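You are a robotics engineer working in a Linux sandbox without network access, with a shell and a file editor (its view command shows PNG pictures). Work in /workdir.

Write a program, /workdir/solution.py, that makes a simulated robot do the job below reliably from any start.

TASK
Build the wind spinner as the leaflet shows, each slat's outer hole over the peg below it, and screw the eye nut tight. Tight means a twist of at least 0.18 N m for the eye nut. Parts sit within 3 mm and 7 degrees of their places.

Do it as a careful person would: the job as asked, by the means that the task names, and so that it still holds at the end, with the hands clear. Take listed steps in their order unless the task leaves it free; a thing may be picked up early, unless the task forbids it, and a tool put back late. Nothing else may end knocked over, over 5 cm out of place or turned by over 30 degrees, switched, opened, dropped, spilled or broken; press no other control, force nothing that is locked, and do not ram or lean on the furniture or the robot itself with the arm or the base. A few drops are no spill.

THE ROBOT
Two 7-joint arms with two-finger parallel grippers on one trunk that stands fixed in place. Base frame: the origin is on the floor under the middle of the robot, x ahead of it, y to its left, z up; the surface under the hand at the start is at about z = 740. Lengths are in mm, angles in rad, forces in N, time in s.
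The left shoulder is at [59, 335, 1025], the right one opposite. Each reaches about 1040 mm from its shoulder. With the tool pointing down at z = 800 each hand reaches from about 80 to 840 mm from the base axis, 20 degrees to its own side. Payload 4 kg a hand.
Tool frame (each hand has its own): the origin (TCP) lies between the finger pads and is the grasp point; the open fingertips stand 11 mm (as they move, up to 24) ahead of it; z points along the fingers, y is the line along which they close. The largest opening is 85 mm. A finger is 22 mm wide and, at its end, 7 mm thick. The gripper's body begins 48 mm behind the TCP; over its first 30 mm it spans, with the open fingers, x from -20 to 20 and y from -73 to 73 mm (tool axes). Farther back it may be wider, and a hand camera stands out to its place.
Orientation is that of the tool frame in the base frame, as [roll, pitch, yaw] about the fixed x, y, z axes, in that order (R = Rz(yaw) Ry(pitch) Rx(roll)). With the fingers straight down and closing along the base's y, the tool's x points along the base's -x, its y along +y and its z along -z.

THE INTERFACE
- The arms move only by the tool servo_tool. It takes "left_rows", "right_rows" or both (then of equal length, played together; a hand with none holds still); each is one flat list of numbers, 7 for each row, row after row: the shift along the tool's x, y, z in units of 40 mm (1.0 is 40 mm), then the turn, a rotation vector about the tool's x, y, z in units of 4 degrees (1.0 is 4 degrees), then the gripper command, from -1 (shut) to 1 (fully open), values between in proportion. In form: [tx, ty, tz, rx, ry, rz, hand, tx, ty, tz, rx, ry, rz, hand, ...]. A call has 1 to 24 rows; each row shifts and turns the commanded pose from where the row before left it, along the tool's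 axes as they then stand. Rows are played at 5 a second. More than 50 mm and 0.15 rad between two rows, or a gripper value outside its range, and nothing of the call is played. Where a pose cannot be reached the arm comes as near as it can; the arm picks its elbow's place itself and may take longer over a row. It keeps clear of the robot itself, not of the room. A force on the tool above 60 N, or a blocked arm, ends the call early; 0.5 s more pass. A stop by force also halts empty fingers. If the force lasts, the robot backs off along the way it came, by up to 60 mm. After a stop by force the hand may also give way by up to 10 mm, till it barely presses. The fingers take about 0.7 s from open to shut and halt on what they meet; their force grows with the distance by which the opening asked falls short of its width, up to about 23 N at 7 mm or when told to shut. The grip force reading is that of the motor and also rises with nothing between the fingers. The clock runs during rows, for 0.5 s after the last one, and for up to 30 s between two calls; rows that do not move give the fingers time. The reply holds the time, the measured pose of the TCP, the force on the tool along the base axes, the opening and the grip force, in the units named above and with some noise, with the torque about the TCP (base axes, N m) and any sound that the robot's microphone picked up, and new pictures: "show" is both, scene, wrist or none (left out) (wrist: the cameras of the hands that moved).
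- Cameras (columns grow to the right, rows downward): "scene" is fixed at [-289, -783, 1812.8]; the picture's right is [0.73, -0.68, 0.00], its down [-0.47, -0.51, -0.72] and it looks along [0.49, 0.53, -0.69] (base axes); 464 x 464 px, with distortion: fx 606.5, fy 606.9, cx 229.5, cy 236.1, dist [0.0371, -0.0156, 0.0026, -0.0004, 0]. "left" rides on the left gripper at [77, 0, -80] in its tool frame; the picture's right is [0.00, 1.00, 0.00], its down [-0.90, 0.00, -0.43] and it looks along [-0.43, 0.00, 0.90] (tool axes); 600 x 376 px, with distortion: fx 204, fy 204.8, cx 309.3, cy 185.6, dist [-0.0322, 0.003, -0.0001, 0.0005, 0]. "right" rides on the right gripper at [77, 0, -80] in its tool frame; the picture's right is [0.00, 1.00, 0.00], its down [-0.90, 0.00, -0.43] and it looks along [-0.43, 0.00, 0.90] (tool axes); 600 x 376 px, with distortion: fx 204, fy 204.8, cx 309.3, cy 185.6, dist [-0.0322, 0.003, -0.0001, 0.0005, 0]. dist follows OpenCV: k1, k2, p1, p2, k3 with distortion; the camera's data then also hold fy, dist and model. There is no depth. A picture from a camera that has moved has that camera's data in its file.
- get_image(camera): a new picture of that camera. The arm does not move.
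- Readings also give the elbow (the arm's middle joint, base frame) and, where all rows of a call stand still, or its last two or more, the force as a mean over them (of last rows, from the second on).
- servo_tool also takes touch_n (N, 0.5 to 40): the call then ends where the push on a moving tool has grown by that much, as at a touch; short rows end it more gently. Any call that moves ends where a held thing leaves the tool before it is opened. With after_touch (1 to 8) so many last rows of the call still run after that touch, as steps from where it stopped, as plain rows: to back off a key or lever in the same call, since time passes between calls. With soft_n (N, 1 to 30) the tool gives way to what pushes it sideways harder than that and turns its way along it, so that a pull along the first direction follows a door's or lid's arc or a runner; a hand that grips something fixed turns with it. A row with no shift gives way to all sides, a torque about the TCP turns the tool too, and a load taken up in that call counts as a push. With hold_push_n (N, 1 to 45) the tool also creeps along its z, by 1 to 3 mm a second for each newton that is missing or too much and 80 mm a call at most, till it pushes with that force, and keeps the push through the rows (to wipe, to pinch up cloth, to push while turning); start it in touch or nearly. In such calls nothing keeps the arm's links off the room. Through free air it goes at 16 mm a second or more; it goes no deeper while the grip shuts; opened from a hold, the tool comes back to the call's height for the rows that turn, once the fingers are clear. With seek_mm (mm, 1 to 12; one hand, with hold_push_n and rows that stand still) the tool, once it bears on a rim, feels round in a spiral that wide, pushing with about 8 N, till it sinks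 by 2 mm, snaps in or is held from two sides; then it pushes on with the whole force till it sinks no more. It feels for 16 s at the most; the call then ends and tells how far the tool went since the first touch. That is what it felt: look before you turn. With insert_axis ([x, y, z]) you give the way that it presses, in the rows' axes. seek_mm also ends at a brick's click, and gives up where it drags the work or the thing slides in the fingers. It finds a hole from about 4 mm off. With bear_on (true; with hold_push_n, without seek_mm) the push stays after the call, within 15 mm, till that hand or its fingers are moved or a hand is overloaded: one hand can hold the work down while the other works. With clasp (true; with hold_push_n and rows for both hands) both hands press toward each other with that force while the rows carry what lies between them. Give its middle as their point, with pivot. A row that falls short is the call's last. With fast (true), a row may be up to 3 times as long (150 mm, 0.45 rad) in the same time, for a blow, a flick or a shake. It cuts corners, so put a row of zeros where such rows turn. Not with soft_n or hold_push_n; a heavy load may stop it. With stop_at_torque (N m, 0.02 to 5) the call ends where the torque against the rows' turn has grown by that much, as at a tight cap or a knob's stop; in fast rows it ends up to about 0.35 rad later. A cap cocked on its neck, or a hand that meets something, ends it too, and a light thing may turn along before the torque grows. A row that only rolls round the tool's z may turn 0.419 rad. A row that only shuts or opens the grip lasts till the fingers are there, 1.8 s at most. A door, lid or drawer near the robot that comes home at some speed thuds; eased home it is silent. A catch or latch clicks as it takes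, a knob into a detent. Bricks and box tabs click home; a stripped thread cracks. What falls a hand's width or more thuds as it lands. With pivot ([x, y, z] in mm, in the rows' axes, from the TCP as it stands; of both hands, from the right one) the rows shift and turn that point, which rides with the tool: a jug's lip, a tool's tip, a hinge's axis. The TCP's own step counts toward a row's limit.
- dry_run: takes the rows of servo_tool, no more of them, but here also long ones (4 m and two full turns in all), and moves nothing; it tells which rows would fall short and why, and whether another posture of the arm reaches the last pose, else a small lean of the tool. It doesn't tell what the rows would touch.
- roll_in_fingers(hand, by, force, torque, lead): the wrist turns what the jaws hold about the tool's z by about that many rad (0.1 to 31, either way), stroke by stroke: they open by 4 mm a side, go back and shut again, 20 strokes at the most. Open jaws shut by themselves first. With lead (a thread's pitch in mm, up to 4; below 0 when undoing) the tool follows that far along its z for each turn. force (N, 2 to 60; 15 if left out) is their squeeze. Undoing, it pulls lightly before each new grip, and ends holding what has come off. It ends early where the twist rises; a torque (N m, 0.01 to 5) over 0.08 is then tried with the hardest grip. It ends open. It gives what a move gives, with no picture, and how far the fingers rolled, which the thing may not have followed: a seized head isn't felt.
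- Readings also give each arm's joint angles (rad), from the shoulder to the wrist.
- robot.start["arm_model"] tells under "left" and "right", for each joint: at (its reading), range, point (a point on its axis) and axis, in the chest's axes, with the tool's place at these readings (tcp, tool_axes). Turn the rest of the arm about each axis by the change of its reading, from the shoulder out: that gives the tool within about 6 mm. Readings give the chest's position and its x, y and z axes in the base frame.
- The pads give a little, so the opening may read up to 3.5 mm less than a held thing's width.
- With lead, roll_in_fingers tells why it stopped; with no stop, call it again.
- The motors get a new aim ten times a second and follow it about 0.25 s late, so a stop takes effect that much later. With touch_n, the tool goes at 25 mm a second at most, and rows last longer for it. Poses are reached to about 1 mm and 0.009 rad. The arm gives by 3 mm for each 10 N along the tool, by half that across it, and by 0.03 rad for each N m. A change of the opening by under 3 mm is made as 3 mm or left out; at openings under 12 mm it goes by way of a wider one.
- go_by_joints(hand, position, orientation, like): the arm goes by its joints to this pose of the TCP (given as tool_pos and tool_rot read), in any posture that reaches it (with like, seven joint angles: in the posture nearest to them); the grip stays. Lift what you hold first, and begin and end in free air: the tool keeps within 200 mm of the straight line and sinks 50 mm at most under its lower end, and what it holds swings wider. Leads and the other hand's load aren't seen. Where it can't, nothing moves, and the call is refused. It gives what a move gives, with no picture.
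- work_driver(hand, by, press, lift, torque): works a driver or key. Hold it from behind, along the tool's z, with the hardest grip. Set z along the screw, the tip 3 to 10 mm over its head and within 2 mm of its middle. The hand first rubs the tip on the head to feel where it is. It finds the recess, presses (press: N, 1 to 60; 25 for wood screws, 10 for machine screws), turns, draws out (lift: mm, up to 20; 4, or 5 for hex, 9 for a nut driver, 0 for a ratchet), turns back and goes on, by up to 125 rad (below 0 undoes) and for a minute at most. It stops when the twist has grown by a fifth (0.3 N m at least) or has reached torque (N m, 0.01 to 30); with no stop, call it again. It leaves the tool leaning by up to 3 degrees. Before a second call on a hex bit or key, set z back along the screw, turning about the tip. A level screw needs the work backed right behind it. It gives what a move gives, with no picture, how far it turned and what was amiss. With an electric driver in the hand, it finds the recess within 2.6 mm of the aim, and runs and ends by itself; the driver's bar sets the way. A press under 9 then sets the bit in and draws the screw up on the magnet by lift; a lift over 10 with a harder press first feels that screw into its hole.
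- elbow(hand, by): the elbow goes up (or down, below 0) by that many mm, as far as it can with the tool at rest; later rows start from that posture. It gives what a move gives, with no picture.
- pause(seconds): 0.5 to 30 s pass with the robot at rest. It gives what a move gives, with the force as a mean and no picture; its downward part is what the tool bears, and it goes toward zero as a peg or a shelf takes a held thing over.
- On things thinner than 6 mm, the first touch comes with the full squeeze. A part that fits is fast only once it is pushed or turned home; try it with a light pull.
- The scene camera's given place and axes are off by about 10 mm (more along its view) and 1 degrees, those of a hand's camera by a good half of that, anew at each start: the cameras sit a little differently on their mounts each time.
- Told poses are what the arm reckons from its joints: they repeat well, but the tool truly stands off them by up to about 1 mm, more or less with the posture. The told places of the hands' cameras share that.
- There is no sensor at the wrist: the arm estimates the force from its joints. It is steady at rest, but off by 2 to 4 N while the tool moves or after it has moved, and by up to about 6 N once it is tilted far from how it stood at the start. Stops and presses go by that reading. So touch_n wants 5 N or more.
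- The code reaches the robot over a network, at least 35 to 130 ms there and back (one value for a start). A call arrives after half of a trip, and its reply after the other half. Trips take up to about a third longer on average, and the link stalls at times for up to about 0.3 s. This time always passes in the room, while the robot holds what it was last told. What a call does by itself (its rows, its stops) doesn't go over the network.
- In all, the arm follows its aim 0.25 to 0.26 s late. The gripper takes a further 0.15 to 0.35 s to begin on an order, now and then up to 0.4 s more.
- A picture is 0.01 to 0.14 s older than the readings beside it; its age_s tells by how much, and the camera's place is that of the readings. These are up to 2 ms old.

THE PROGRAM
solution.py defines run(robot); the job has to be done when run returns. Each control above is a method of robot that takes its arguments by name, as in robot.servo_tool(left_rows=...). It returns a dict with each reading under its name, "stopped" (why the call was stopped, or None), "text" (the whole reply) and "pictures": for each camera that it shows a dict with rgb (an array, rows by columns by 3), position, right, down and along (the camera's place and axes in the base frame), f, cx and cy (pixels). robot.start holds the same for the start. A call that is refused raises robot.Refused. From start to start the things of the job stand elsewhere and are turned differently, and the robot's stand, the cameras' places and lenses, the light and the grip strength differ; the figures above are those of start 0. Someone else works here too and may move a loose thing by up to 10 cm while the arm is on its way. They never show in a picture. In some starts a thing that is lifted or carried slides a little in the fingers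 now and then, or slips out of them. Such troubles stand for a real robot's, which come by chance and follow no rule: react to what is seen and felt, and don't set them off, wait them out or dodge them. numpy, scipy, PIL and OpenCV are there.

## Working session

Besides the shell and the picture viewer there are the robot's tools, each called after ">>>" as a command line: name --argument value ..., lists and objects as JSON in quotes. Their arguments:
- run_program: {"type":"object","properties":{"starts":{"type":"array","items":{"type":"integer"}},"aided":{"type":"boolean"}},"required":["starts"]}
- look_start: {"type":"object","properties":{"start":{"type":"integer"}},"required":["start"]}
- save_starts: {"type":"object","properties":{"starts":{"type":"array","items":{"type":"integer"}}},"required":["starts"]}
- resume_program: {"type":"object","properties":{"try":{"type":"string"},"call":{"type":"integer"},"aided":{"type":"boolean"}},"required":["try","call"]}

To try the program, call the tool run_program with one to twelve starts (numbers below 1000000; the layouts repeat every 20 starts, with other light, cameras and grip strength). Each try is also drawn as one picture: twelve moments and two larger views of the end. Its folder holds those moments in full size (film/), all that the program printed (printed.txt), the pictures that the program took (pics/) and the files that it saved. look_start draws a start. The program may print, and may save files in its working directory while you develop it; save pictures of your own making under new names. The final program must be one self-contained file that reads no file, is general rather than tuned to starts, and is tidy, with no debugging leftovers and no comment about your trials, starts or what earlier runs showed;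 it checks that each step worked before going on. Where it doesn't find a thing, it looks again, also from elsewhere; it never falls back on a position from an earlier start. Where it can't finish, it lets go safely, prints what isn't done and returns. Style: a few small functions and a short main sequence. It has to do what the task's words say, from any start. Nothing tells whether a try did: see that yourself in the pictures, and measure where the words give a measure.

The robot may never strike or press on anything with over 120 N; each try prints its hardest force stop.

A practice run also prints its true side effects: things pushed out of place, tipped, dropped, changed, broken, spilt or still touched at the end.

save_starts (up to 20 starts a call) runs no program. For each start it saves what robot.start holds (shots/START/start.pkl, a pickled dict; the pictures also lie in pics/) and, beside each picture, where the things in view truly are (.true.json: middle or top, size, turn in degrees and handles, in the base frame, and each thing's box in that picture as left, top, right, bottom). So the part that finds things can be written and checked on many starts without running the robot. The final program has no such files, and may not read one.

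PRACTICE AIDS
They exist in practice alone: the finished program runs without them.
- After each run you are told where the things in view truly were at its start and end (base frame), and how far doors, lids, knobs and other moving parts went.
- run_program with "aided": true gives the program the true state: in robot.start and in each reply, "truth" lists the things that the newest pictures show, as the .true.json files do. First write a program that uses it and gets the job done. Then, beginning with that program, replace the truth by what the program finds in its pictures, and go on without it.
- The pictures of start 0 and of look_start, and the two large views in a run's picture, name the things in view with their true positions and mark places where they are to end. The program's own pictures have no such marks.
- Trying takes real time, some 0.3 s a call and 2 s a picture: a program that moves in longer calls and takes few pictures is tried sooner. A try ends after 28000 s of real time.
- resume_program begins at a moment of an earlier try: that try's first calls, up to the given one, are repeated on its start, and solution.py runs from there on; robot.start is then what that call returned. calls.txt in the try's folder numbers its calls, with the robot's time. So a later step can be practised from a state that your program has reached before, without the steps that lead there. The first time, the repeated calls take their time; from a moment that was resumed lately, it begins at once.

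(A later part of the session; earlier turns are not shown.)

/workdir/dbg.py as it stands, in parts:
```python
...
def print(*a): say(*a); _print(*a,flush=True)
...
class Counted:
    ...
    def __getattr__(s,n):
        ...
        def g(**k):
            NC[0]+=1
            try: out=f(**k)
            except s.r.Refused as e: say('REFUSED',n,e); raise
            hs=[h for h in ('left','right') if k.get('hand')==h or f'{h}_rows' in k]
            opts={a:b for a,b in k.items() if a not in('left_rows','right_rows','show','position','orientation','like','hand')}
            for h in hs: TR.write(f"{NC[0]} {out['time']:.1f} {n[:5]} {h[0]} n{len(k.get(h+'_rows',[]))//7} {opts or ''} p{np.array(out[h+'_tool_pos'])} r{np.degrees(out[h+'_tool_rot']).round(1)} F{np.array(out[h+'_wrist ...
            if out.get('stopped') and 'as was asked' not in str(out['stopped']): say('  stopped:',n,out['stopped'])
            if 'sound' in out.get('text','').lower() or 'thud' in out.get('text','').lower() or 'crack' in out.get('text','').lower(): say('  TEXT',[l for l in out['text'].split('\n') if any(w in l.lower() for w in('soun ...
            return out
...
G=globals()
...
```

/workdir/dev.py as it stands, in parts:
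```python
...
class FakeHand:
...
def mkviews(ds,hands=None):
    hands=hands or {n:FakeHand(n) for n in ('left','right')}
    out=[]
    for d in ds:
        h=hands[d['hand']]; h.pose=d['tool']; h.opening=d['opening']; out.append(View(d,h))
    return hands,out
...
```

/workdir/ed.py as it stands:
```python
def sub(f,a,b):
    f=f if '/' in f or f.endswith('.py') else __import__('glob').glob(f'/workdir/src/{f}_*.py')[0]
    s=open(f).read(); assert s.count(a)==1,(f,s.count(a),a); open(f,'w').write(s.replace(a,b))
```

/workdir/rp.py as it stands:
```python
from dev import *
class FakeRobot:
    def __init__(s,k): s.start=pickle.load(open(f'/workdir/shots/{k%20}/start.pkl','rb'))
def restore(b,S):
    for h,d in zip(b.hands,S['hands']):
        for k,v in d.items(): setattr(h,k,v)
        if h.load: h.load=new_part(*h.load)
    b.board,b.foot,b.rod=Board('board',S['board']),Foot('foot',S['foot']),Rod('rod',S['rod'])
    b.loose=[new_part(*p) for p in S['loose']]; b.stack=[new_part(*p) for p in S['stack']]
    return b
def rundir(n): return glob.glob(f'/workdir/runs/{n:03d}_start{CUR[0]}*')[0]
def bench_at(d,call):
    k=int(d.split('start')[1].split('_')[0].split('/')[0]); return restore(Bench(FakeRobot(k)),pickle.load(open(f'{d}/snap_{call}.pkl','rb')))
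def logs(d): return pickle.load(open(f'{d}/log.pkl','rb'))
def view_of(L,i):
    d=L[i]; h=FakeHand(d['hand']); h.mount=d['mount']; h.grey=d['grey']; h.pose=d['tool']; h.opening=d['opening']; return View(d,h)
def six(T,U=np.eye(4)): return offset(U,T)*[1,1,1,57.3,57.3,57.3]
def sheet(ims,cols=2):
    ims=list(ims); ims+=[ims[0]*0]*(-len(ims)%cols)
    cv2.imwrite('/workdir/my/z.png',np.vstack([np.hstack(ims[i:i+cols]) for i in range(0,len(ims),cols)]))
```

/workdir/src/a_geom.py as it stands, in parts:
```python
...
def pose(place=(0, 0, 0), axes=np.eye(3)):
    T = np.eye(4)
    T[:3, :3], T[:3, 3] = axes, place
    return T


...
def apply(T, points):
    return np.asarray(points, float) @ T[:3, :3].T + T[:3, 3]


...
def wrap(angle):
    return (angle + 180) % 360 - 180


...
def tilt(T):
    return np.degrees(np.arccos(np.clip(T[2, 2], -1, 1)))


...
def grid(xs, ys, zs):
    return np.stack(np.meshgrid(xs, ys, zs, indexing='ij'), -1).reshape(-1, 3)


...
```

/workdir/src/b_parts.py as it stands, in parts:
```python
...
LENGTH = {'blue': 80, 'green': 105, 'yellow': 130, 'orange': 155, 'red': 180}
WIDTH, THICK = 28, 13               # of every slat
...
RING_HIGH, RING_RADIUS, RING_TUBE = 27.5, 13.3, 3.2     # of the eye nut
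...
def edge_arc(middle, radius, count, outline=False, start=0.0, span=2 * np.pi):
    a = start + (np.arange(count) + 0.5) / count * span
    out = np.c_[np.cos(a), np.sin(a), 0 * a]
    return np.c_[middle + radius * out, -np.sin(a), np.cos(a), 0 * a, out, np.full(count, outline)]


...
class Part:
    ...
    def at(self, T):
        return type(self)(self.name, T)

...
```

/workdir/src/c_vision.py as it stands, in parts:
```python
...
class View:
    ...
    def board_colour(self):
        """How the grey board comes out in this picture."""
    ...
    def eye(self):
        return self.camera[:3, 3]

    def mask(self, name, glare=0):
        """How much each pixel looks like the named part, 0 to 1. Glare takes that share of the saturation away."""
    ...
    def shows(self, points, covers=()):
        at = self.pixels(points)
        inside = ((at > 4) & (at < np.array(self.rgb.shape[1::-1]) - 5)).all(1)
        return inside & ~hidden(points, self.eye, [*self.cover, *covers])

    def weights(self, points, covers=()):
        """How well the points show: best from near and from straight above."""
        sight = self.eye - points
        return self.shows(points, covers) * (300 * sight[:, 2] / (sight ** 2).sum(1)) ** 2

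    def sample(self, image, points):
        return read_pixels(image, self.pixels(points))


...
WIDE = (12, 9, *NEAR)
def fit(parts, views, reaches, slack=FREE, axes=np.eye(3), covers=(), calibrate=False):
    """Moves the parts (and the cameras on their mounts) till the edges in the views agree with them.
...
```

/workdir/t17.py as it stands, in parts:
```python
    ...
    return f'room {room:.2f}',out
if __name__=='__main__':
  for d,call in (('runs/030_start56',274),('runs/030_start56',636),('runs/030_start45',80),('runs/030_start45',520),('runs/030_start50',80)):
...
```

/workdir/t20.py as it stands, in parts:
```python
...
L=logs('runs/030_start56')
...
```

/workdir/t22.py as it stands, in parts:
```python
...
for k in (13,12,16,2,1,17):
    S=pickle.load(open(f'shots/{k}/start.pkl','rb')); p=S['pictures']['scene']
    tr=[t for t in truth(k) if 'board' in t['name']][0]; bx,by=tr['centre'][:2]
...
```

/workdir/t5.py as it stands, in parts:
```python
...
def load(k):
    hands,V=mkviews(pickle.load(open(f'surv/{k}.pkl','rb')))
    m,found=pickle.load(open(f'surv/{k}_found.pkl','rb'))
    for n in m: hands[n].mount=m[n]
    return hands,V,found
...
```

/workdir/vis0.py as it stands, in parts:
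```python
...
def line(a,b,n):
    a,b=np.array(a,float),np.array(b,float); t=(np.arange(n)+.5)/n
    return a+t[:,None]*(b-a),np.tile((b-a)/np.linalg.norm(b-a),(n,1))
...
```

View /workdir/runs/038_start87/film.png

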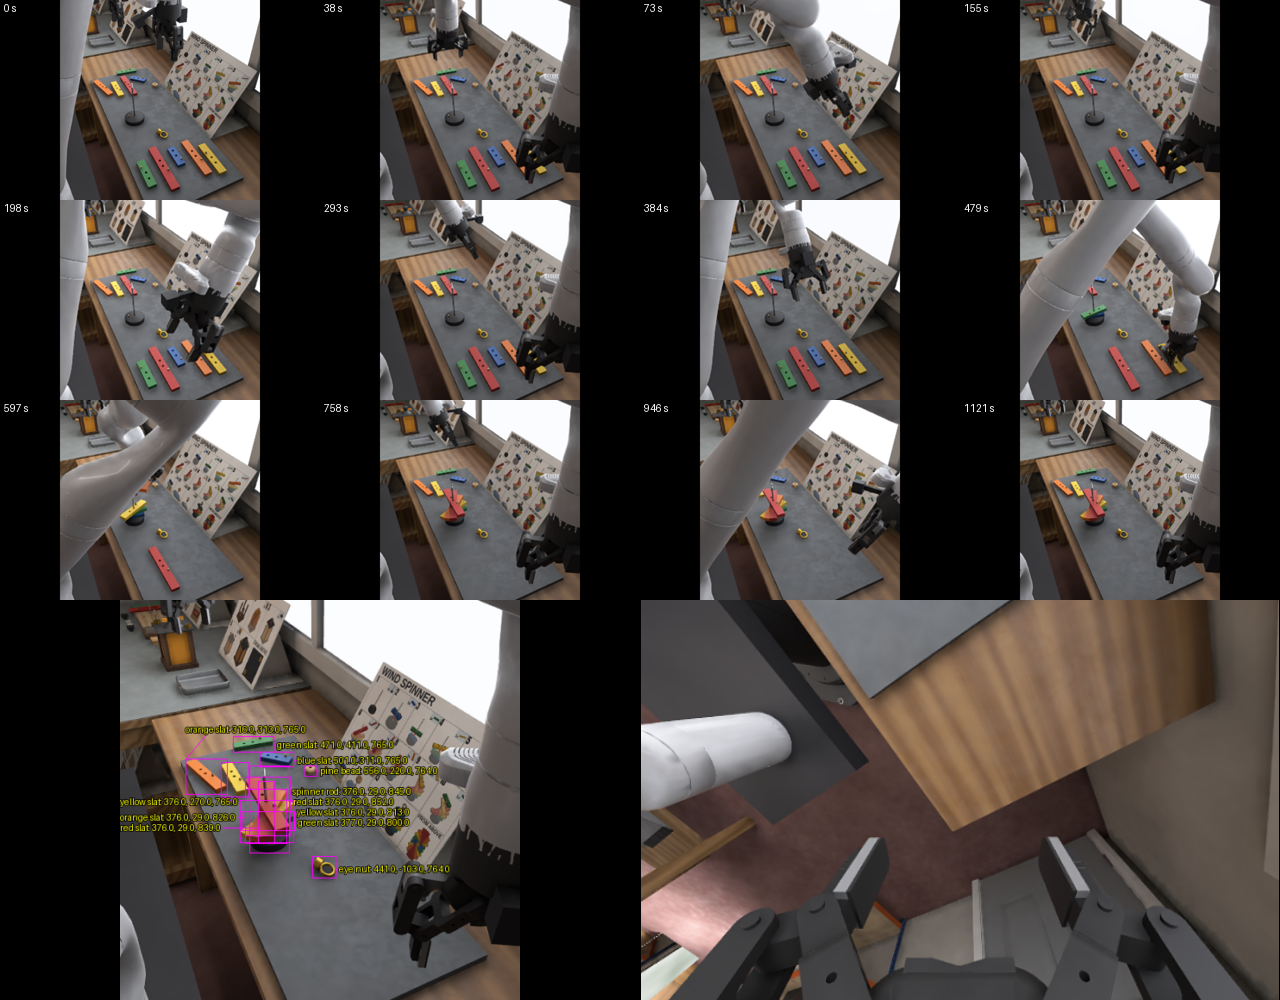

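```bash
cd /workdir && cat > t32.py <<'E'
from rp import *
d=sys.argv[1]; L=logs('runs/'+d); P=np.array(eval(sys.argv[2]),float); idx=eval(sys.argv[3]); name=sys.argv[4]
ims=[]
for i in idx:
    v=view_of(L,i); ok=v.shows(P[None])[0]
    hsv=cv2.cvtColor(cv2.GaussianBlur(v.rgb,(0,0),0.6),cv2.COLOR_RGB2HSV)
    print(i,L[i]['hand'],ok,'w',round(v.weights(P[None])[0],2),'grey',v.hand.grey,'raw',v.sample(np.float32(L[i]['rgb']),P[None])[0],'hsv',v.sample(hsv,P[None])[0],'mask',v.sample(v.mask(name),P[None]))
    im=L[i]['rgb'][:,:,::-1].copy(); cv2.putText(im,str(i),(5,20),0,0.7,(0,255,255),2); ims.append(im)
sheet(ims[:6],2)
E
python t32.py 038_start87 "[326,273,767]" "range(14)" orange; python t32.py 038_start116 "[366,380,767]" "range(14)" orange;  python t32.py 038_start87 "[326,273,767]" "range(6)" orange >/dev/null
```

```text
0 left True w 0.77 grey [164.91 163.08 170.34] raw [254.63 227.7  149.74] hsv [46.71  0.43  1.54] mask [0.]
1 left True w 0.62 grey [140.89 139.57 146.01] raw [254.25 198.81 115.09] hsv [37.53  0.56  1.81] mask [0.]
2 left True w 0.64 grey [165.93 164.63 172.24] raw [255.01 223.82 141.58] hsv [45.12  0.47  1.54] mask [0.]
3 left True w 0.61 grey [165.46 163.67 170.88] raw [254.13 216.77 134.78] hsv [43.    0.49  1.54] mask [0.]
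4 left True w 0.47 grey [149.88 148.53 155.74] raw [255.02 199.14 123.49] hsv [36.27  0.53  1.7 ] mask [0.]
5 left True w 0.69 grey [150.2  149.46 157.  ] raw [255.02 206.13 130.13] hsv [38.06  0.51  1.7 ] mask [0.]
6 left True w 0.59 grey [169.39 168.01 175.65] raw [254.25 232.08 152.26] hsv [48.42  0.42  1.5 ] mask [0.]
7 right False w 0.0 grey [146.6  151.17 156.31] raw [254.79 209.15 142.07] hsv [34.55  0.48  1.73] mask [0.]
8 right True w 0.09 grey [128.12 132.05 137.1 ] raw [254.61 170.68  96.04] hsv [27.53  0.65  1.94] mask [0.8]
9 right False w 0.0 grey [125.69 129.41 134.58] raw [141.84 144.25 149.82] hsv [18.44  0.01  1.13] mask [0.]
10 right False w 0.0 grey [113.49 116.4  121.39] raw [42.09 43.36 45.09] hsv [262.57   0.01   0.37] mask [0.]
11 right True w 0.06 grey [122.99 126.62 131.65] raw [247.   174.89 104.93] hsv [28.87  0.6   2.01] mask [0.37]
12 right False w 0.0 grey [131.05 135.26 140.25] raw [62.65 61.75 63.02] hsv [14.67  0.06  0.48] mask [0.]
13 right False w 0.0 grey [122.98 126.97 131.88] raw [42.04 42.03 44.04] hsv [355.24   0.03   0.34] mask [0.]
0 left False w 0.0 grey [138.61 135.27 132.51] raw [226.79 164.   107.37] hsv [29.56  0.5   1.63] mask [0.03]
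1 left True w 0.44 grey [129.26 126.23 123.79] raw [231.29 155.76  90.24] hsv [28.25  0.59  1.79] mask [0.42]
2 left True w 0.5 grey [133.16 130.27 127.64] raw [222.67 159.33  98.97] hsv [29.89  0.54  1.67] mask [0.09]
3 left True w 0.61 grey [141.66 137.48 134.92] raw [240.72 172.1  107.3 ] hsv [30.43  0.53  1.71] mask [0.05]
4 left True w 0.45 grey [134.59 130.77 128.5 ] raw [239.43 173.2  109.21] hsv [30.59  0.52  1.79] mask [0.03]
5 left True w 0.61 grey [133.98 130.83 128.65] raw [234.14 171.91 109.82] hsv [30.86  0.51  1.75] mask [0.02]
6 left True w 0.39 grey [138.02 134.79 132.14] raw [235.28 173.49 110.93] hsv [30.77  0.51  1.71] mask [0.02]
7 right False w 0.0 grey [139.9  133.92 133.52] raw [174.  88.  35.] hsv [23.67  0.79  1.24] mask [1.]
8 right True w 0.05 grey [127.75 121.85 121.54] raw [230.17 153.34  90.66] hsv [29.11  0.59  1.81] mask [0.3]
9 right False w 0.0 grey [123.48 117.89 117.86] raw [125.16 121.01 121.38] hsv [253.56   0.     1.02] mask [0.]
10 right False w 0.0 grey [123.92 117.7  118.32] raw [65.79 60.67 60.63] hsv [-4.29  0.04  0.53] mask [0.]
11 right False w 0.0 grey [138.39 132.03 131.47] raw [255.1  183.8  120.67] hsv [30.62  0.51  1.84] mask [0.02]
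12 right False w 0.0 grey [128.22 122.53 122.55] raw [215.78 156.59 102.41] hsv [31.31  0.5   1.68] mask [0.]
13 right False w 0.0 grey [136.79 130.36 130.32] raw [83.86 77.47 77.33] hsv [18.21  0.04  0.6 ] mask [0.]
```

View /workdir/my/z.png

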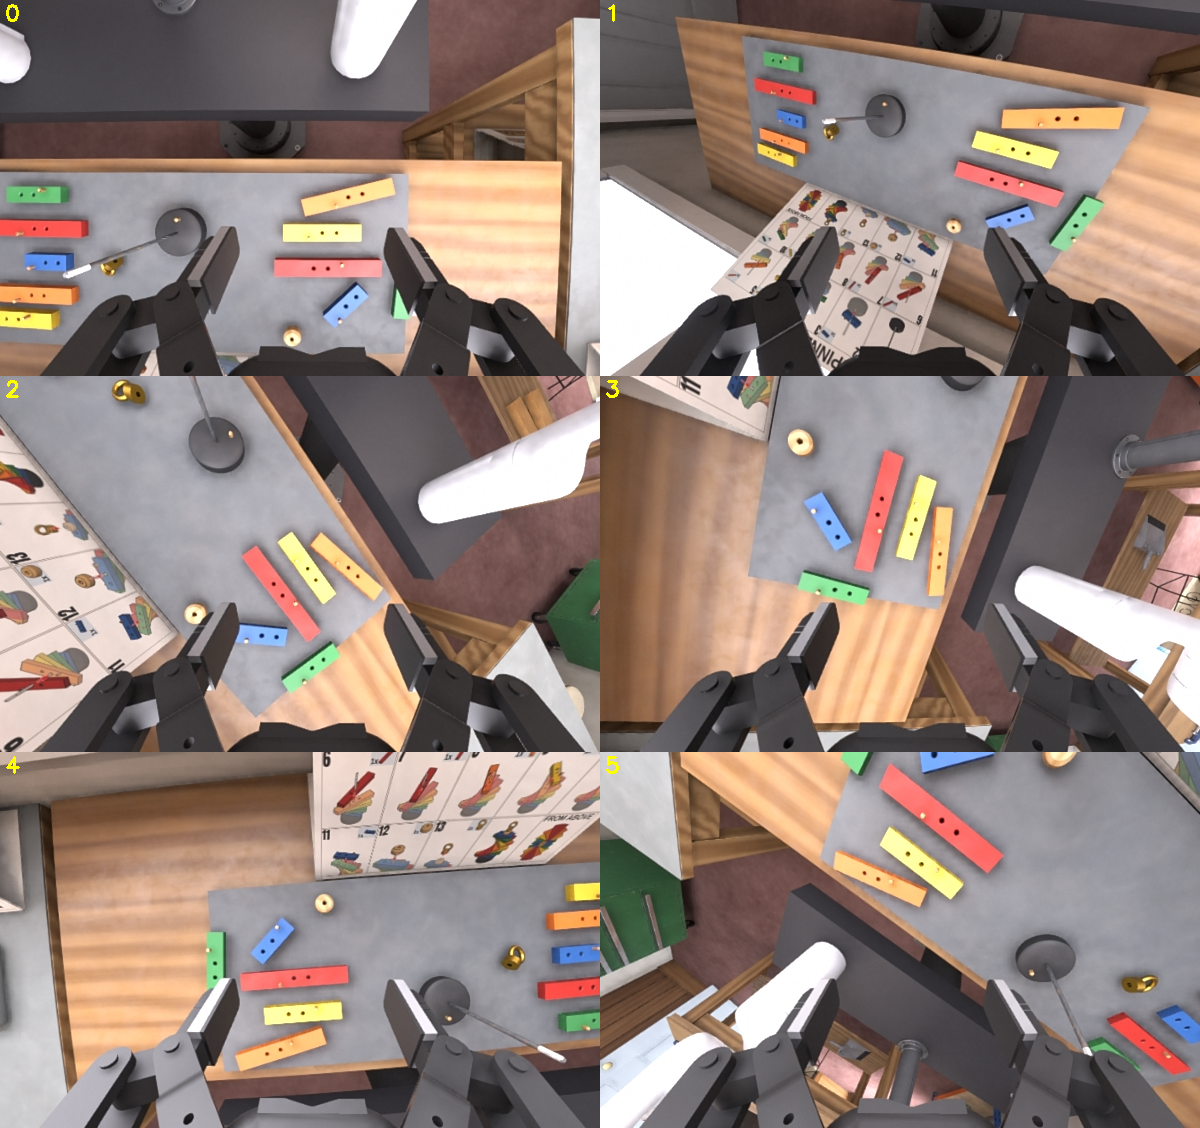

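>>> save_starts --starts '[200,201,202,203,204,205,206,207,208,209,210,211,212,213,214,215,216,217,218,219]'

```text
shots/200: start.pkl, pics/000_scene.true.json, pics/000_right.true.json, pics/000_left.true.json
shots/201: start.pkl, pics/000_scene.true.json, pics/000_right.true.json, pics/000_left.true.json
shots/202: start.pkl, pics/000_scene.true.json, pics/000_right.true.json, pics/000_left.true.json
shots/203: start.pkl, pics/000_scene.true.json, pics/000_right.true.json, pics/000_left.true.json
shots/204: start.pkl, pics/000_scene.true.json, pics/000_right.true.json, pics/000_left.true.json
shots/205: start.pkl, pics/000_scene.true.json, pics/000_right.true.json, pics/000_left.true.json
shots/206: start.pkl, pics/000_scene.true.json, pics/000_right.true.json, pics/000_left.true.json
shots/207: start.pkl, pics/000_scene.true.json, pics/000_right.true.json, pics/000_left.true.json
shots/208: start.pkl, pics/000_scene.true.json, pics/000_right.true.json, pics/000_left.true.json
shots/209: start.pkl, pics/000_scene.true.json, pics/000_right.true.json, pics/000_left.true.json
shots/210: start.pkl, pics/000_scene.true.json, pics/000_right.true.json, pics/000_left.true.json
shots/211: start.pkl, pics/000_scene.true.json, pics/000_right.true.json, pics/000_left.true.json
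shots/212: start.pkl, pics/000_scene.true.json, pics/000_right.true.json, pics/000_left.true.json
shots/213: start.pkl, pics/000_scene.true.json, pics/000_right.true.json, pics/000_left.true.json
shots/214: start.pkl, pics/000_scene.true.json, pics/000_right.true.json, pics/000_left.true.json
shots/215: start.pkl, pics/000_scene.true.json, pics/000_right.true.json, pics/000_left.true.json
shots/216: start.pkl, pics/000_scene.true.json, pics/000_right.true.json, pics/000_left.true.json
shots/217: start.pkl, pics/000_scene.true.json, pics/000_right.true.json, pics/000_left.true.json
shots/218: start.pkl, pics/000_scene.true.json, pics/000_right.true.json, pics/000_left.true.json
shots/219: start.pkl, pics/000_scene.true.json, pics/000_right.true.json, pics/000_left.true.json
```

>>> save_starts --starts '[220,221,222,223,224,225,226,227,228,229,230,231,232,233,234,235,236,237,238,239]'

```text
shots/220: start.pkl, pics/000_scene.true.json, pics/000_right.true.json, pics/000_left.true.json
shots/221: start.pkl, pics/000_scene.true.json, pics/000_right.true.json, pics/000_left.true.json
shots/222: start.pkl, pics/000_scene.true.json, pics/000_right.true.json, pics/000_left.true.json
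shots/223: start.pkl, pics/000_scene.true.json, pics/000_right.true.json, pics/000_left.true.json
shots/224: start.pkl, pics/000_scene.true.json, pics/000_right.true.json, pics/000_left.true.json
shots/225: start.pkl, pics/000_scene.true.json, pics/000_right.true.json, pics/000_left.true.json
shots/226: start.pkl, pics/000_scene.true.json, pics/000_right.true.json, pics/000_left.true.json
shots/227: start.pkl, pics/000_scene.true.json, pics/000_right.true.json, pics/000_left.true.json
shots/228: start.pkl, pics/000_scene.true.json, pics/000_right.true.json, pics/000_left.true.json
shots/229: start.pkl, pics/000_scene.true.json, pics/000_right.true.json, pics/000_left.true.json
shots/230: start.pkl, pics/000_scene.true.json, pics/000_right.true.json, pics/000_left.true.json
shots/231: start.pkl, pics/000_scene.true.json, pics/000_right.true.json, pics/000_left.true.json
shots/232: start.pkl, pics/000_scene.true.json, pics/000_right.true.json, pics/000_left.true.json
shots/233: start.pkl, pics/000_scene.true.json, pics/000_right.true.json, pics/000_left.true.json
shots/234: start.pkl, pics/000_scene.true.json, pics/000_right.true.json, pics/000_left.true.json
shots/235: start.pkl, pics/000_scene.true.json, pics/000_right.true.json, pics/000_left.true.json
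shots/236: start.pkl, pics/000_scene.true.json, pics/000_right.true.json, pics/000_left.true.json
shots/237: start.pkl, pics/000_scene.true.json, pics/000_right.true.json, pics/000_left.true.json
shots/238: start.pkl, pics/000_scene.true.json, pics/000_right.true.json, pics/000_left.true.json
shots/239: start.pkl, pics/000_scene.true.json, pics/000_right.true.json, pics/000_left.true.json
```

>>> save_starts --starts '[240,241,242,243,244,245,246,247,248,249,250,251,252,253,254,255,256,257,258,259]'

```text
shots/240: start.pkl, pics/000_scene.true.json, pics/000_right.true.json, pics/000_left.true.json
shots/241: start.pkl, pics/000_scene.true.json, pics/000_right.true.json, pics/000_left.true.json
shots/242: start.pkl, pics/000_scene.true.json, pics/000_right.true.json, pics/000_left.true.json
shots/243: start.pkl, pics/000_scene.true.json, pics/000_right.true.json, pics/000_left.true.json
shots/244: start.pkl, pics/000_scene.true.json, pics/000_right.true.json, pics/000_left.true.json
shots/245: start.pkl, pics/000_scene.true.json, pics/000_right.true.json, pics/000_left.true.json
shots/246: start.pkl, pics/000_scene.true.json, pics/000_right.true.json, pics/000_left.true.json
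shots/247: start.pkl, pics/000_scene.true.json, pics/000_right.true.json, pics/000_left.true.json
shots/248: start.pkl, pics/000_scene.true.json, pics/000_right.true.json, pics/000_left.true.json
shots/249: start.pkl, pics/000_scene.true.json, pics/000_right.true.json, pics/000_left.true.json
shots/250: start.pkl, pics/000_scene.true.json, pics/000_right.true.json, pics/000_left.true.json
shots/251: start.pkl, pics/000_scene.true.json, pics/000_right.true.json, pics/000_left.true.json
shots/252: start.pkl, pics/000_scene.true.json, pics/000_right.true.json, pics/000_left.true.json
shots/253: start.pkl, pics/000_scene.true.json, pics/000_right.true.json, pics/000_left.true.json
shots/254: start.pkl, pics/000_scene.true.json, pics/000_right.true.json, pics/000_left.true.json
shots/255: start.pkl, pics/000_scene.true.json, pics/000_right.true.json, pics/000_left.true.json
shots/256: start.pkl, pics/000_scene.true.json, pics/000_right.true.json, pics/000_left.true.json
shots/257: start.pkl, pics/000_scene.true.json, pics/000_right.true.json, pics/000_left.true.json
shots/258: start.pkl, pics/000_scene.true.json, pics/000_right.true.json, pics/000_left.true.json
shots/259: start.pkl, pics/000_scene.true.json, pics/000_right.true.json, pics/000_left.true.json
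```

>>> save_starts --starts '[260,261,262,263,264,265,266,267,268,269,270,271,272,273,274,275,276,277,278,279]'

```text
shots/260: start.pkl, pics/000_scene.true.json, pics/000_right.true.json, pics/000_left.true.json
shots/261: start.pkl, pics/000_scene.true.json, pics/000_right.true.json, pics/000_left.true.json
shots/262: start.pkl, pics/000_scene.true.json, pics/000_right.true.json, pics/000_left.true.json
shots/263: start.pkl, pics/000_scene.true.json, pics/000_right.true.json, pics/000_left.true.json
shots/264: start.pkl, pics/000_scene.true.json, pics/000_right.true.json, pics/000_left.true.json
shots/265: start.pkl, pics/000_scene.true.json, pics/000_right.true.json, pics/000_left.true.json
shots/266: start.pkl, pics/000_scene.true.json, pics/000_right.true.json, pics/000_left.true.json
shots/267: start.pkl, pics/000_scene.true.json, pics/000_right.true.json, pics/000_left.true.json
shots/268: start.pkl, pics/000_scene.true.json, pics/000_right.true.json, pics/000_left.true.json
shots/269: start.pkl, pics/000_scene.true.json, pics/000_right.true.json, pics/000_left.true.json
shots/270: start.pkl, pics/000_scene.true.json, pics/000_right.true.json, pics/000_left.true.json
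shots/271: start.pkl, pics/000_scene.true.json, pics/000_right.true.json, pics/000_left.true.json
shots/272: start.pkl, pics/000_scene.true.json, pics/000_right.true.json, pics/000_left.true.json
shots/273: start.pkl, pics/000_scene.true.json, pics/000_right.true.json, pics/000_left.true.json
shots/274: start.pkl, pics/000_scene.true.json, pics/000_right.true.json, pics/000_left.true.json
shots/275: start.pkl, pics/000_scene.true.json, pics/000_right.true.json, pics/000_left.true.json
shots/276: start.pkl, pics/000_scene.true.json, pics/000_right.true.json, pics/000_left.true.json
shots/277: start.pkl, pics/000_scene.true.json, pics/000_right.true.json, pics/000_left.true.json
shots/278: start.pkl, pics/000_scene.true.json, pics/000_right.true.json, pics/000_left.true.json
shots/279: start.pkl, pics/000_scene.true.json, pics/000_right.true.json, pics/000_left.true.json
```

>>> save_starts --starts '[280,281,282,283,284,285,286,287,288,289,290,291,292,293,294,295,296,297,298,299]'

```text
shots/280: start.pkl, pics/000_scene.true.json, pics/000_right.true.json, pics/000_left.true.json
shots/281: start.pkl, pics/000_scene.true.json, pics/000_right.true.json, pics/000_left.true.json
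shots/282: start.pkl, pics/000_scene.true.json, pics/000_right.true.json, pics/000_left.true.json
shots/283: start.pkl, pics/000_scene.true.json, pics/000_right.true.json, pics/000_left.true.json
shots/284: start.pkl, pics/000_scene.true.json, pics/000_right.true.json, pics/000_left.true.json
shots/285: start.pkl, pics/000_scene.true.json, pics/000_right.true.json, pics/000_left.true.json
shots/286: start.pkl, pics/000_scene.true.json, pics/000_right.true.json, pics/000_left.true.json
shots/287: start.pkl, pics/000_scene.true.json, pics/000_right.true.json, pics/000_left.true.json
shots/288: start.pkl, pics/000_scene.true.json, pics/000_right.true.json, pics/000_left.true.json
shots/289: start.pkl, pics/000_scene.true.json, pics/000_right.true.json, pics/000_left.true.json
shots/290: start.pkl, pics/000_scene.true.json, pics/000_right.true.json, pics/000_left.true.json
shots/291: start.pkl, pics/000_scene.true.json, pics/000_right.true.json, pics/000_left.true.json
shots/292: start.pkl, pics/000_scene.true.json, pics/000_right.true.json, pics/000_left.true.json
shots/293: start.pkl, pics/000_scene.true.json, pics/000_right.true.json, pics/000_left.true.json
shots/294: start.pkl, pics/000_scene.true.json, pics/000_right.true.json, pics/000_left.true.json
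shots/295: start.pkl, pics/000_scene.true.json, pics/000_right.true.json, pics/000_left.true.json
shots/296: start.pkl, pics/000_scene.true.json, pics/000_right.true.json, pics/000_left.true.json
shots/297: start.pkl, pics/000_scene.true.json, pics/000_right.true.json, pics/000_left.true.json
shots/298: start.pkl, pics/000_scene.true.json, pics/000_right.true.json, pics/000_left.true.json
shots/299: start.pkl, pics/000_scene.true.json, pics/000_right.true.json, pics/000_left.true.json
```

```bash
cd /workdir && cat > t33.py <<'E'
# colour samples of known parts: from saved starts and from the first survey of each run
from rp import *
import os
def parts_of(k):
    m,found=pickle.load(open(f'surv/{k%20}_found.pkl','rb'))
    mk=lambda n,T:{'board':Board,'foot':Foot,'bead':Bead,'nut':Nut}.get(n,Slat)(n,T)
    return [mk(*f) for f in found]
def start_views(k):
    S=pickle.load(open(f'shots/{k}/start.pkl','rb')); out=[]
    for n in ('left','right'):
        d=dict(S['pictures'][n]); d.update(hand=n,tool=pose(S[n+'_tool_pos'],Rotation.from_euler('xyz',S[n+'_tool_rot']).as_matrix()),opening=85.,mount=np.eye(4),grey=np.array([95.,95,95])); out.append(d)
    return out
def samples(k,ds,calib):
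    P=parts_of(k); rows=[]
    hands={n:FakeHand(n) for n in ('left','right')}
    for h in hands.values(): h.ground=apply(P[0].T, grid(range(-390, 391, 8), range(-150, 151, 8), 0))
    _,V=mkviews(ds,hands); _,V2=None,None
    greys=[]
    for v in V:
        pts=v.hand.ground[v.shows(v.hand.ground)]; greys.append(v.board_colour() if 0 else None)
    sl=[p.at(p.T) for p in P if p.name in LENGTH]
    fit(sl,V,WIDE,(1,1,1,1,1,1),calibrate=True)
    for d,v in zip(ds,V):
        raw=np.float32(d['rgb']); grey=np.median(raw.reshape(-1,3)[::97]/np.maximum(v.rgb.reshape(-1,3)[::97],1e-3),0)
        for p in P[1:]+[P[0]]:
            if p.name in LENGTH:
                if tilt(p.T)>20: continue
                pts=apply(p.T,grid([s*(p.length/2-7) for s in (-1,1)]+[-12,12],[-5,0,5],THICK)); 
            elif p.name=='bead': pts=apply(p.T,edge_arc([0,0,18],8,12)[:,:3])
            elif p.name=='foot': pts=apply(p.T,edge_arc([0,0,18],32,12)[:,:3])
            elif p.name=='nut':
                a=np.linspace(0,np.pi,12); pts=apply(p.T,np.c_[RING_RADIUS*np.cos(a),0*a,RING_HIGH+RING_RADIUS*np.sin(a)])
            else: pts=None
            groups=[(p.name,pts)] if pts is not None else [('wood',apply(p.T,grid(range(x,x+41,20),range(-100,101,40),-15))) for x in (-560,-500,450,520)]+[('board',apply(p.T,grid(range(x,x+101,20),range(-140,141,20),0))) for x in range(-390,300,110)]
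            for name,pts in groups:
                ok=v.shows(pts)
                if ok.mean()>0.6 and v.weights(pts).mean()>0.12:
                    c=np.median(v.sample(raw,pts[ok]),0); rows.append((k,name,*c,*grey,v.weights(pts).mean()))
    return rows
if __name__=='__main__':
    rows=[]
    if sys.argv[1]=='s':
        for k in list(range(20))+list(range(200,300)): rows+=samples(k,start_views(k),1)
    else:
        seen=set()
        for d in sorted(glob.glob('runs/*/log.pkl'))[::-1]:
            k=int(d.split('start')[1].split('/')[0].split('_')[0])
            if k in seen or '_from' in d or 'resum' in d: continue
            L=pickle.load(open(d,'rb'))[:14]
            if len(L)<14 or 'call' not in L[0] or L[13]['call']>33: continue
            seen.add(k); rows+=samples(k,L,1); print(d,flush=True)
    pickle.dump(rows,open(f'my/col_{sys.argv[1]}.pkl','wb')); print(len(rows))
E
(OMP_NUM_THREADS=1 python t33.py s > my/o1.txt 2>&1 &  OMP_NUM_THREADS=1 python t33.py r > my/o2.txt 2>&1; wait); tail -3 my/o1.txt; cat my/o2.txt | tr '\n' ' '; python -c "import matplotlib; print(matplotlib.__version__)"
```

```text
3636
runs/038_start90/log.pkl runs/038_start87/log.pkl runs/038_start86/log.pkl runs/038_start85/log.pkl runs/038_start82/log.pkl runs/038_start78/log.pkl runs/038_start77/log.pkl runs/038_start116/log.pkl runs/037_start61/log.pkl runs/037_start60/log.pkl runs/036_start20/log.pkl runs/035_start39/log.pkl runs/034_start79/log.pkl runs/034_start73/log.pkl runs/034_start72/log.pkl runs/034_start63/log.pkl runs/034_start55/log.pkl runs/034_start54/log.pkl runs/034_start51/log.pkl runs/034_start49/log.pkl runs/034_start48/log.pkl runs/034_start44/log.pkl runs/033_start76/log.pkl runs/033_start59/log.pkl runs/033_start53/log.pkl runs/033_start52/log.pkl runs/033_start47/log.pkl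 runs/033_start46/log.pkl runs/033_start43/log.pkl runs/033_start41/log.pkl runs/030_start56/log.pkl runs/030_start50/log.pkl runs/030_start45/log.pkl runs/030_start42/log.pkl runs/017_start22/log.pkl runs/017_start0/log.pkl 5212 Traceback (most recent call last):
  File "<string>", line 1, in <module>
    import matplotlib; print(matplotlib.__version__)
    ^^^^^^^^^^^^^^^^^
ModuleNotFoundError: No module named 'matplotlib'
```

```bash
cd /workdir && cat > t34.py <<'E'
import pickle,numpy as np,cv2,sys
rows=pickle.load(open('my/col_s.pkl','rb'))+pickle.load(open('my/col_r.pkl','rb'))
K=np.array([r[0] for r in rows]); N=np.array([r[1] for r in rows]); A=np.array([r[2:] for r in rows],float); C,G=A[:,:3],A[:,3:6]
hsv=cv2.cvtColor(np.float32(C/G)[None],cv2.COLOR_RGB2HSV)[0]; hsv[:,0]=(hsv[:,0]+60)%360-60
COL={'red':(0,0,255),'orange':(0,140,255),'yellow':(0,220,220),'green':(0,180,0),'blue':(255,0,0),'bead':(255,0,255),'nut':(200,200,0),'wood':(30,60,100),'board':(150,150,150),'foot':(0,0,0)}
def plot(x,y,xr,yr,names,title,W=620,H=480,sel=None):
    im=np.full((H,W,3),255,np.uint8)
    px=lambda a,b:(int(40+(a-xr[0])/(xr[1]-xr[0])*(W-50)),int(H-25-(b-yr[0])/(yr[1]-yr[0])*(H-45)))
    for a in np.linspace(*xr,9): cv2.line(im,px(a,yr[0]),px(a,yr[1]),(225,225,225)); cv2.putText(im,f'{a:.3g}',(px(a,yr[0])[0]-10,H-8),0,0.4,(0,0,0))
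    for b in np.linspace(*yr,11): cv2.line(im,px(xr[0],b),px(xr[1],b),(225,225,225)); cv2.putText(im,f'{b:.3g}',(2,px(xr[0],b)[1]+4),0,0.4,(0,0,0))
    for i in np.random.RandomState(0).permutation(len(x)):
        if N[i] in names and (sel is None or sel[i]) and np.isfinite(x[i]+y[i]): cv2.circle(im,px(x[i],y[i]),1,COL[N[i]],-1)
    cv2.putText(im,title,(60,14),0,0.5,(0,0,0)); return im
if __name__=='__main__':
    warm=['red','orange','yellow','bead','wood','nut']; clip=C.max(1)>250
    ims=[plot(hsv[:,0],hsv[:,1],(-10,70),(0,1),warm,'hue-sat unclipped',sel=~clip),plot(hsv[:,0],hsv[:,1],(-10,70),(0,1),warm,'hue-sat clipped',sel=clip),
     plot(hsv[:,0],hsv[:,2],(-10,70),(0,3),warm,'hue-val'),plot(hsv[:,1],hsv[:,2],(0,1),(0,3),list(COL),'sat-val')]
    cv2.imwrite('my/z.png',np.vstack([np.hstack(ims[:2]),np.hstack(ims[2:])]))
    for n in COL:
        s=N==n; print(n,s.sum(),'clipped',round(clip[s].mean(),2),*[np.percentile(hsv[s,j],[1,5,50,95,99]).round(2) for j in range(3)])
    print('grey',np.percentile(G[:,1],[0,1,5,50,95,99,100]))
E
python t34.py
```

```text
red 774 clipped 0.02 [1.32 1.8  2.69 3.71 4.36] [0.55 0.61 0.67 0.72 0.74] [1.54 1.66 1.87 2.07 2.2 ]
orange 690 clipped 0.17 [19.93 20.62 23.01 28.32 36.84] [0.5  0.6  0.7  0.76 0.77] [1.66 1.88 2.18 2.58 2.7 ]
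yellow 664 clipped 0.18 [43.09 44.19 45.78 55.92 61.11] [0.4  0.57 0.7  0.75 0.77] [1.64 1.84 2.19 2.6  2.71]
green 643 clipped 0.0 [117.63 121.23 126.08 128.8  129.88] [0.32 0.37 0.43 0.48 0.49] [1.14 1.2  1.36 1.55 1.65]
blue 619 clipped 0.01 [215.72 216.6  218.09 219.65 220.63] [0.47 0.49 0.57 0.64 0.65] [1.3  1.42 1.58 1.77 1.88]
bead 428 clipped 0.07 [30.04 31.44 32.91 36.02 45.08] [0.29 0.35 0.4  0.43 0.44] [1.68 1.86 2.08 2.3  2.44]
nut 508 clipped 0.0 [34.53 36.52 41.22 44.87 46.65] [0.4  0.47 0.58 0.78 0.87] [0.61 0.68 1.55 2.05 2.23]
wood 781 clipped 0.0 [24.81 25.4  27.54 29.98 30.91] [0.38 0.41 0.46 0.5  0.51] [1.02 1.08 1.44 1.77 1.89]
board 3169 clipped 0.0 [-36.95   5.15  55.6  226.11 276.81] [0.   0.   0.03 0.16 0.19] [0.83 0.88 1.01 1.1  1.17]
foot 572 clipped 0.0 [-49.5  -25.22  22.81 225.   284.05] [0.   0.01 0.03 0.08 0.11] [0.6  0.62 0.68 0.72 0.75]
grey [ 59.59902954  71.28147888  79.88975525 100.425354   127.01571655
 149.60620117 169.35748291]
```

View /workdir/my/z.png

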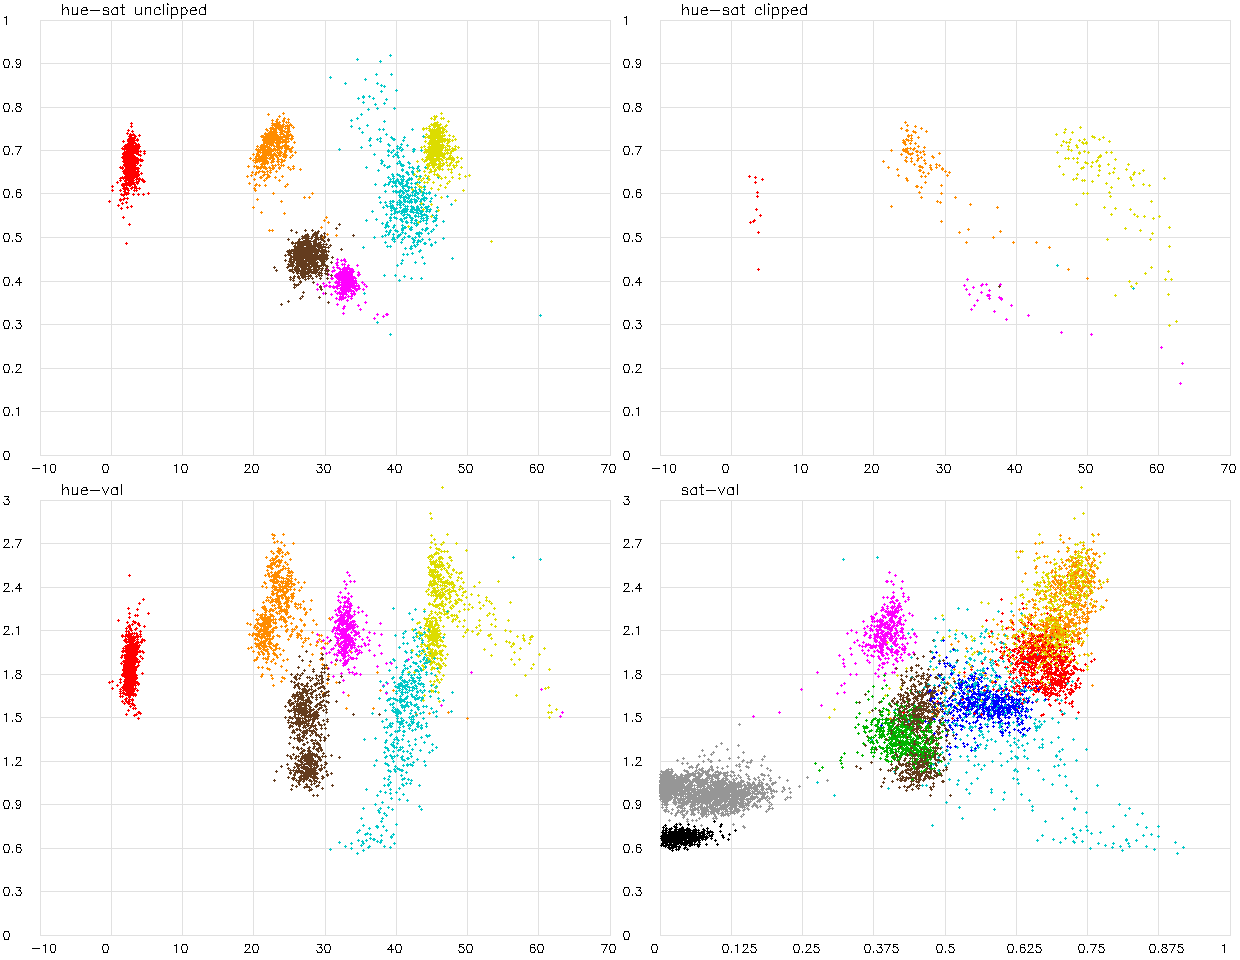

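```bash
cd /workdir && cat > t35.py <<'E'
from t34 import *
W=C/G*G[:,1:2]   # white balanced raw
names=['orange','yellow','bead','wood','red']
ims=[plot(C[:,0],hsv[:,0],(100,260),(-5,65),names,'hue vs raw R'),plot(C[:,0],hsv[:,1],(100,260),(0,1),names,'sat vs raw R'),
 plot(W[:,1],W[:,2]/W[:,1],(40,280),(0,1),names,'B/G vs G'),plot(W[:,1],W[:,0],(40,280),(80,280),names,'R vs G')]
cv2.imwrite('my/z.png',np.vstack([np.hstack(ims[:2]),np.hstack(ims[2:])]))
out=[]
for k in np.unique(K):
    s=(K==k)&(N=='orange')
    if s.any(): out.append((round(np.percentile(hsv[s,1],20),2),k,round(np.percentile(hsv[s,0],80),1),int(np.median(C[s,0])),int(np.median(G[s,1]))))
print(len(out)); 
for o in sorted(out)[:22]: print(*o)
out=[(int(np.median(G[K==k,1])),k) for k in np.unique(K)]
print(*[f'{a}:{b}' for a,b in sorted(out)[:8]],'...',*[f'{a}:{b}' for a,b in sorted(out)[-12:]])
E
python t35.py
```

```text
155
0.48 87 43.9 254 139
0.49 229 35.4 254 156
0.51 116 30.3 232 126
0.58 79 29.2 245 119
0.58 232 24.2 253 137
0.61 50 26.3 240 116
0.61 239 25.5 249 125
0.62 61 28.8 242 116
0.62 203 27.4 234 125
0.62 245 26.2 247 127
0.62 259 24.0 213 108
0.62 282 31.0 254 124
0.62 287 21.6 214 99
0.63 256 24.6 205 87
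0.64 52 22.6 216 97
0.65 49 26.8 250 117
0.65 237 20.6 198 94
0.65 247 21.9 222 106
0.65 266 22.7 229 106
0.65 286 23.3 233 112
0.66 3 25.4 234 122
0.66 6 29.2 254 118
64:288 67:271 69:278 72:298 77:295 78:1 78:7 79:220 ... 124:280 124:282 125:54 125:116 125:203 125:239 126:296 127:245 139:87 139:250 143:232 156:229
```

View /workdir/my/z.png

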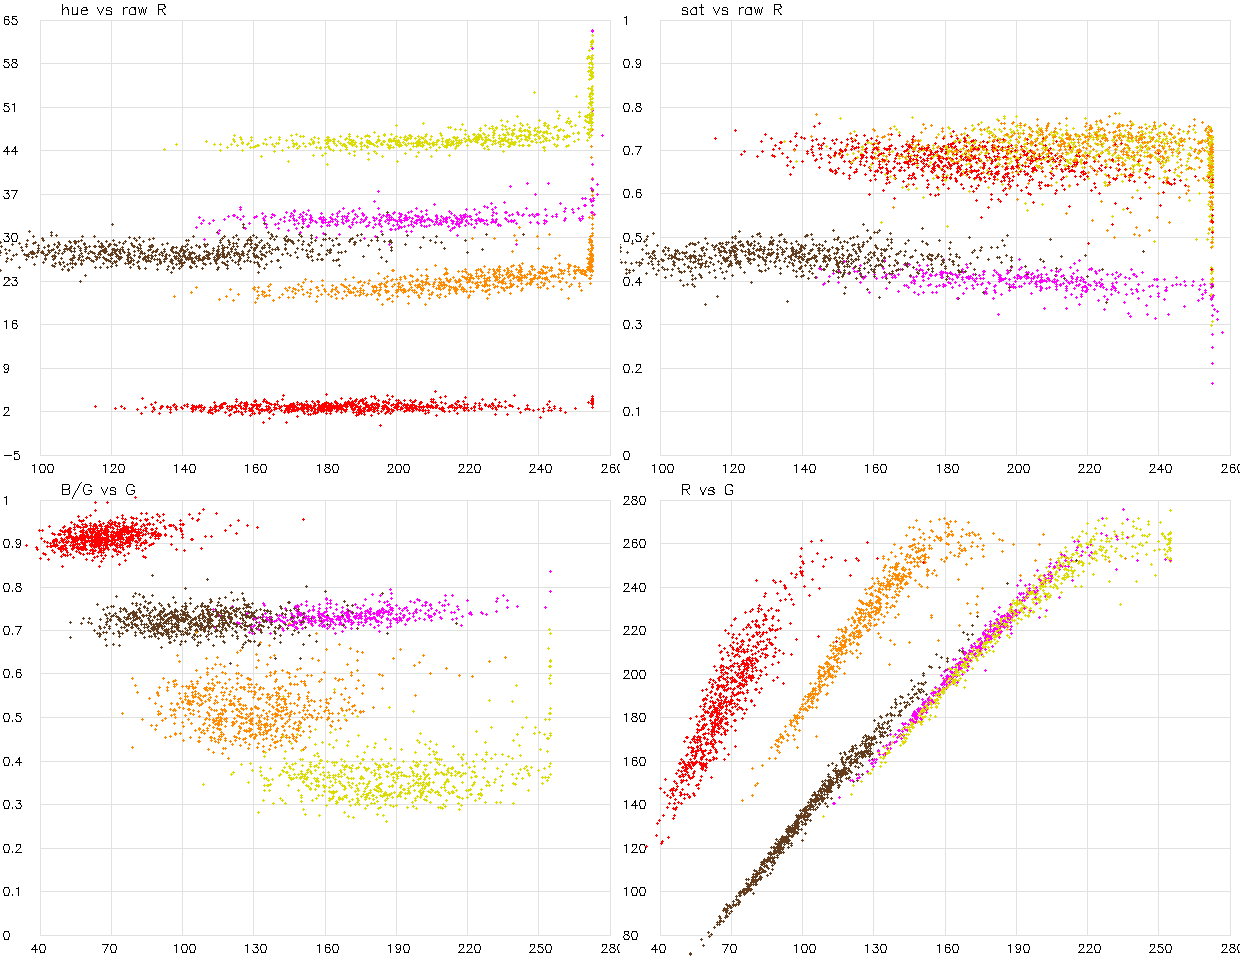

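```bash
cd /workdir && python - <<'E'
from ed import sub
sub('c',"""        hand.grey = self.board_colour()
        self.rgb /= np.float32(hand.grey)
""","""        self.grey = hand.grey = np.float32(self.board_colour())
        self.rgb /= self.grey
""")
sub('c',"""            h, s, v = cv2.split(cv2.cvtColor(cv2.GaussianBlur(self.rgb, (0, 0), 0.6), cv2.COLOR_RGB2HSV))
            margins = [(within - abs(wrap(h - hue))) / 5, (s - least * (1 - glare)) / 0.16, (most - s) / 0.16,
                       (v - darkest) / 0.1, (brightest - v) / 0.3]
""","""            r, g, b = cv2.split(cv2.GaussianBlur(self.rgb, (0, 0), 0.6))
            if 15 < hue < 60:       # an overexposed warm colour has lost some of its red, or of its green as well
                burnt_red, burnt_green = (np.clip((c * grey - 205) / 50, 0, 1) for c, grey in zip((r, g), self.grey))
                r = np.clip(b + (g - b) * 60 / hue, r, r * (1 + 0.7 * burnt_red))
                least = least * (1 - 0.35 * burnt_green ** 2)
            h, s, v = cv2.split(cv2.cvtColor(cv2.merge([r, g, b]), cv2.COLOR_RGB2HSV))
            margins = [(within - abs(wrap(h - hue))) / 5, (s - least * (1 - glare)) / 0.16, (most - s) / 0.16,
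                       (v - darkest) / 0.1, (brightest - v) / 0.3]
""")
E
cat > t36.py <<'E'
from rp import *
d=sys.argv[1]; L=logs('runs/'+d); ims=[]
for i in eval(sys.argv[2]):
    v=view_of(L,i); im=L[i]['rgb'][:,:,::-1].copy(); cv2.putText(im,str(i),(5,20),0,0.7,(0,255,255),2)
    ims+=[im,np.uint8(255*np.dstack([v.mask(n) for n in sys.argv[3:6]]))]
sheet(ims,2)
E
python t36.py 038_start87 "[0,3,6]" bead yellow orange; python - <<'E'
import pickle
L=pickle.load(open('/workdir/runs/038_start116/log.pkl','rb'))
print([(i,d['call'],d['load']) for i,d in enumerate(L) if 370<d['call']<625])
E
```

```text
[(113, 374, None), (114, 384, 'orange'), (115, 386, 'orange'), (116, 395, None), (117, 401, None), (118, 403, None), (119, 405, None), (120, 407, None), (121, 409, None), (122, 411, None), (123, 413, None), (124, 416, None), (125, 418, None), (126, 420, None), (127, 422, None), (128, 424, None), (129, 426, None), (130, 428, None), (131, 431, None), (132, 433, None), (133, 435, None), (134, 437, None), (135, 439, None), (136, 441, None), (137, 443, None), (138, 447, None), (139, 449, None), (140, 451, None), (141, 453, None), (142, 455, None), (143, 457, None), (144, 459, None), (145, 463, None), (146, 470, None), (147, 479, 'yellow'), (148, 486, None), (149, 492, None), (150, 500, 'yellow'), (151, 502, 'yellow'), (152, 511, None), (153, 516, None), (154, 524, 'green'), (155, 526, 'green'), (156, 535, None), (157, 540, None), (158, 551, 'blue'), (159, 553, 'blue'), (160, 562, None), (161, 566, None), (162, 574, 'bead'), (163, 576, 'bead'), (164, 585, None), (165, 591, None), (166, 593, None), (167, 595, None), (168, 597, None), (169, 599, None), (170, 601, None), (171, 603, None), (172, 606, None), (173, 608, None), (174, 610, None), (175, 612, None), (176, 614, None), (177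, 616, None), (178, 618, None), (179, 622, None)]
```

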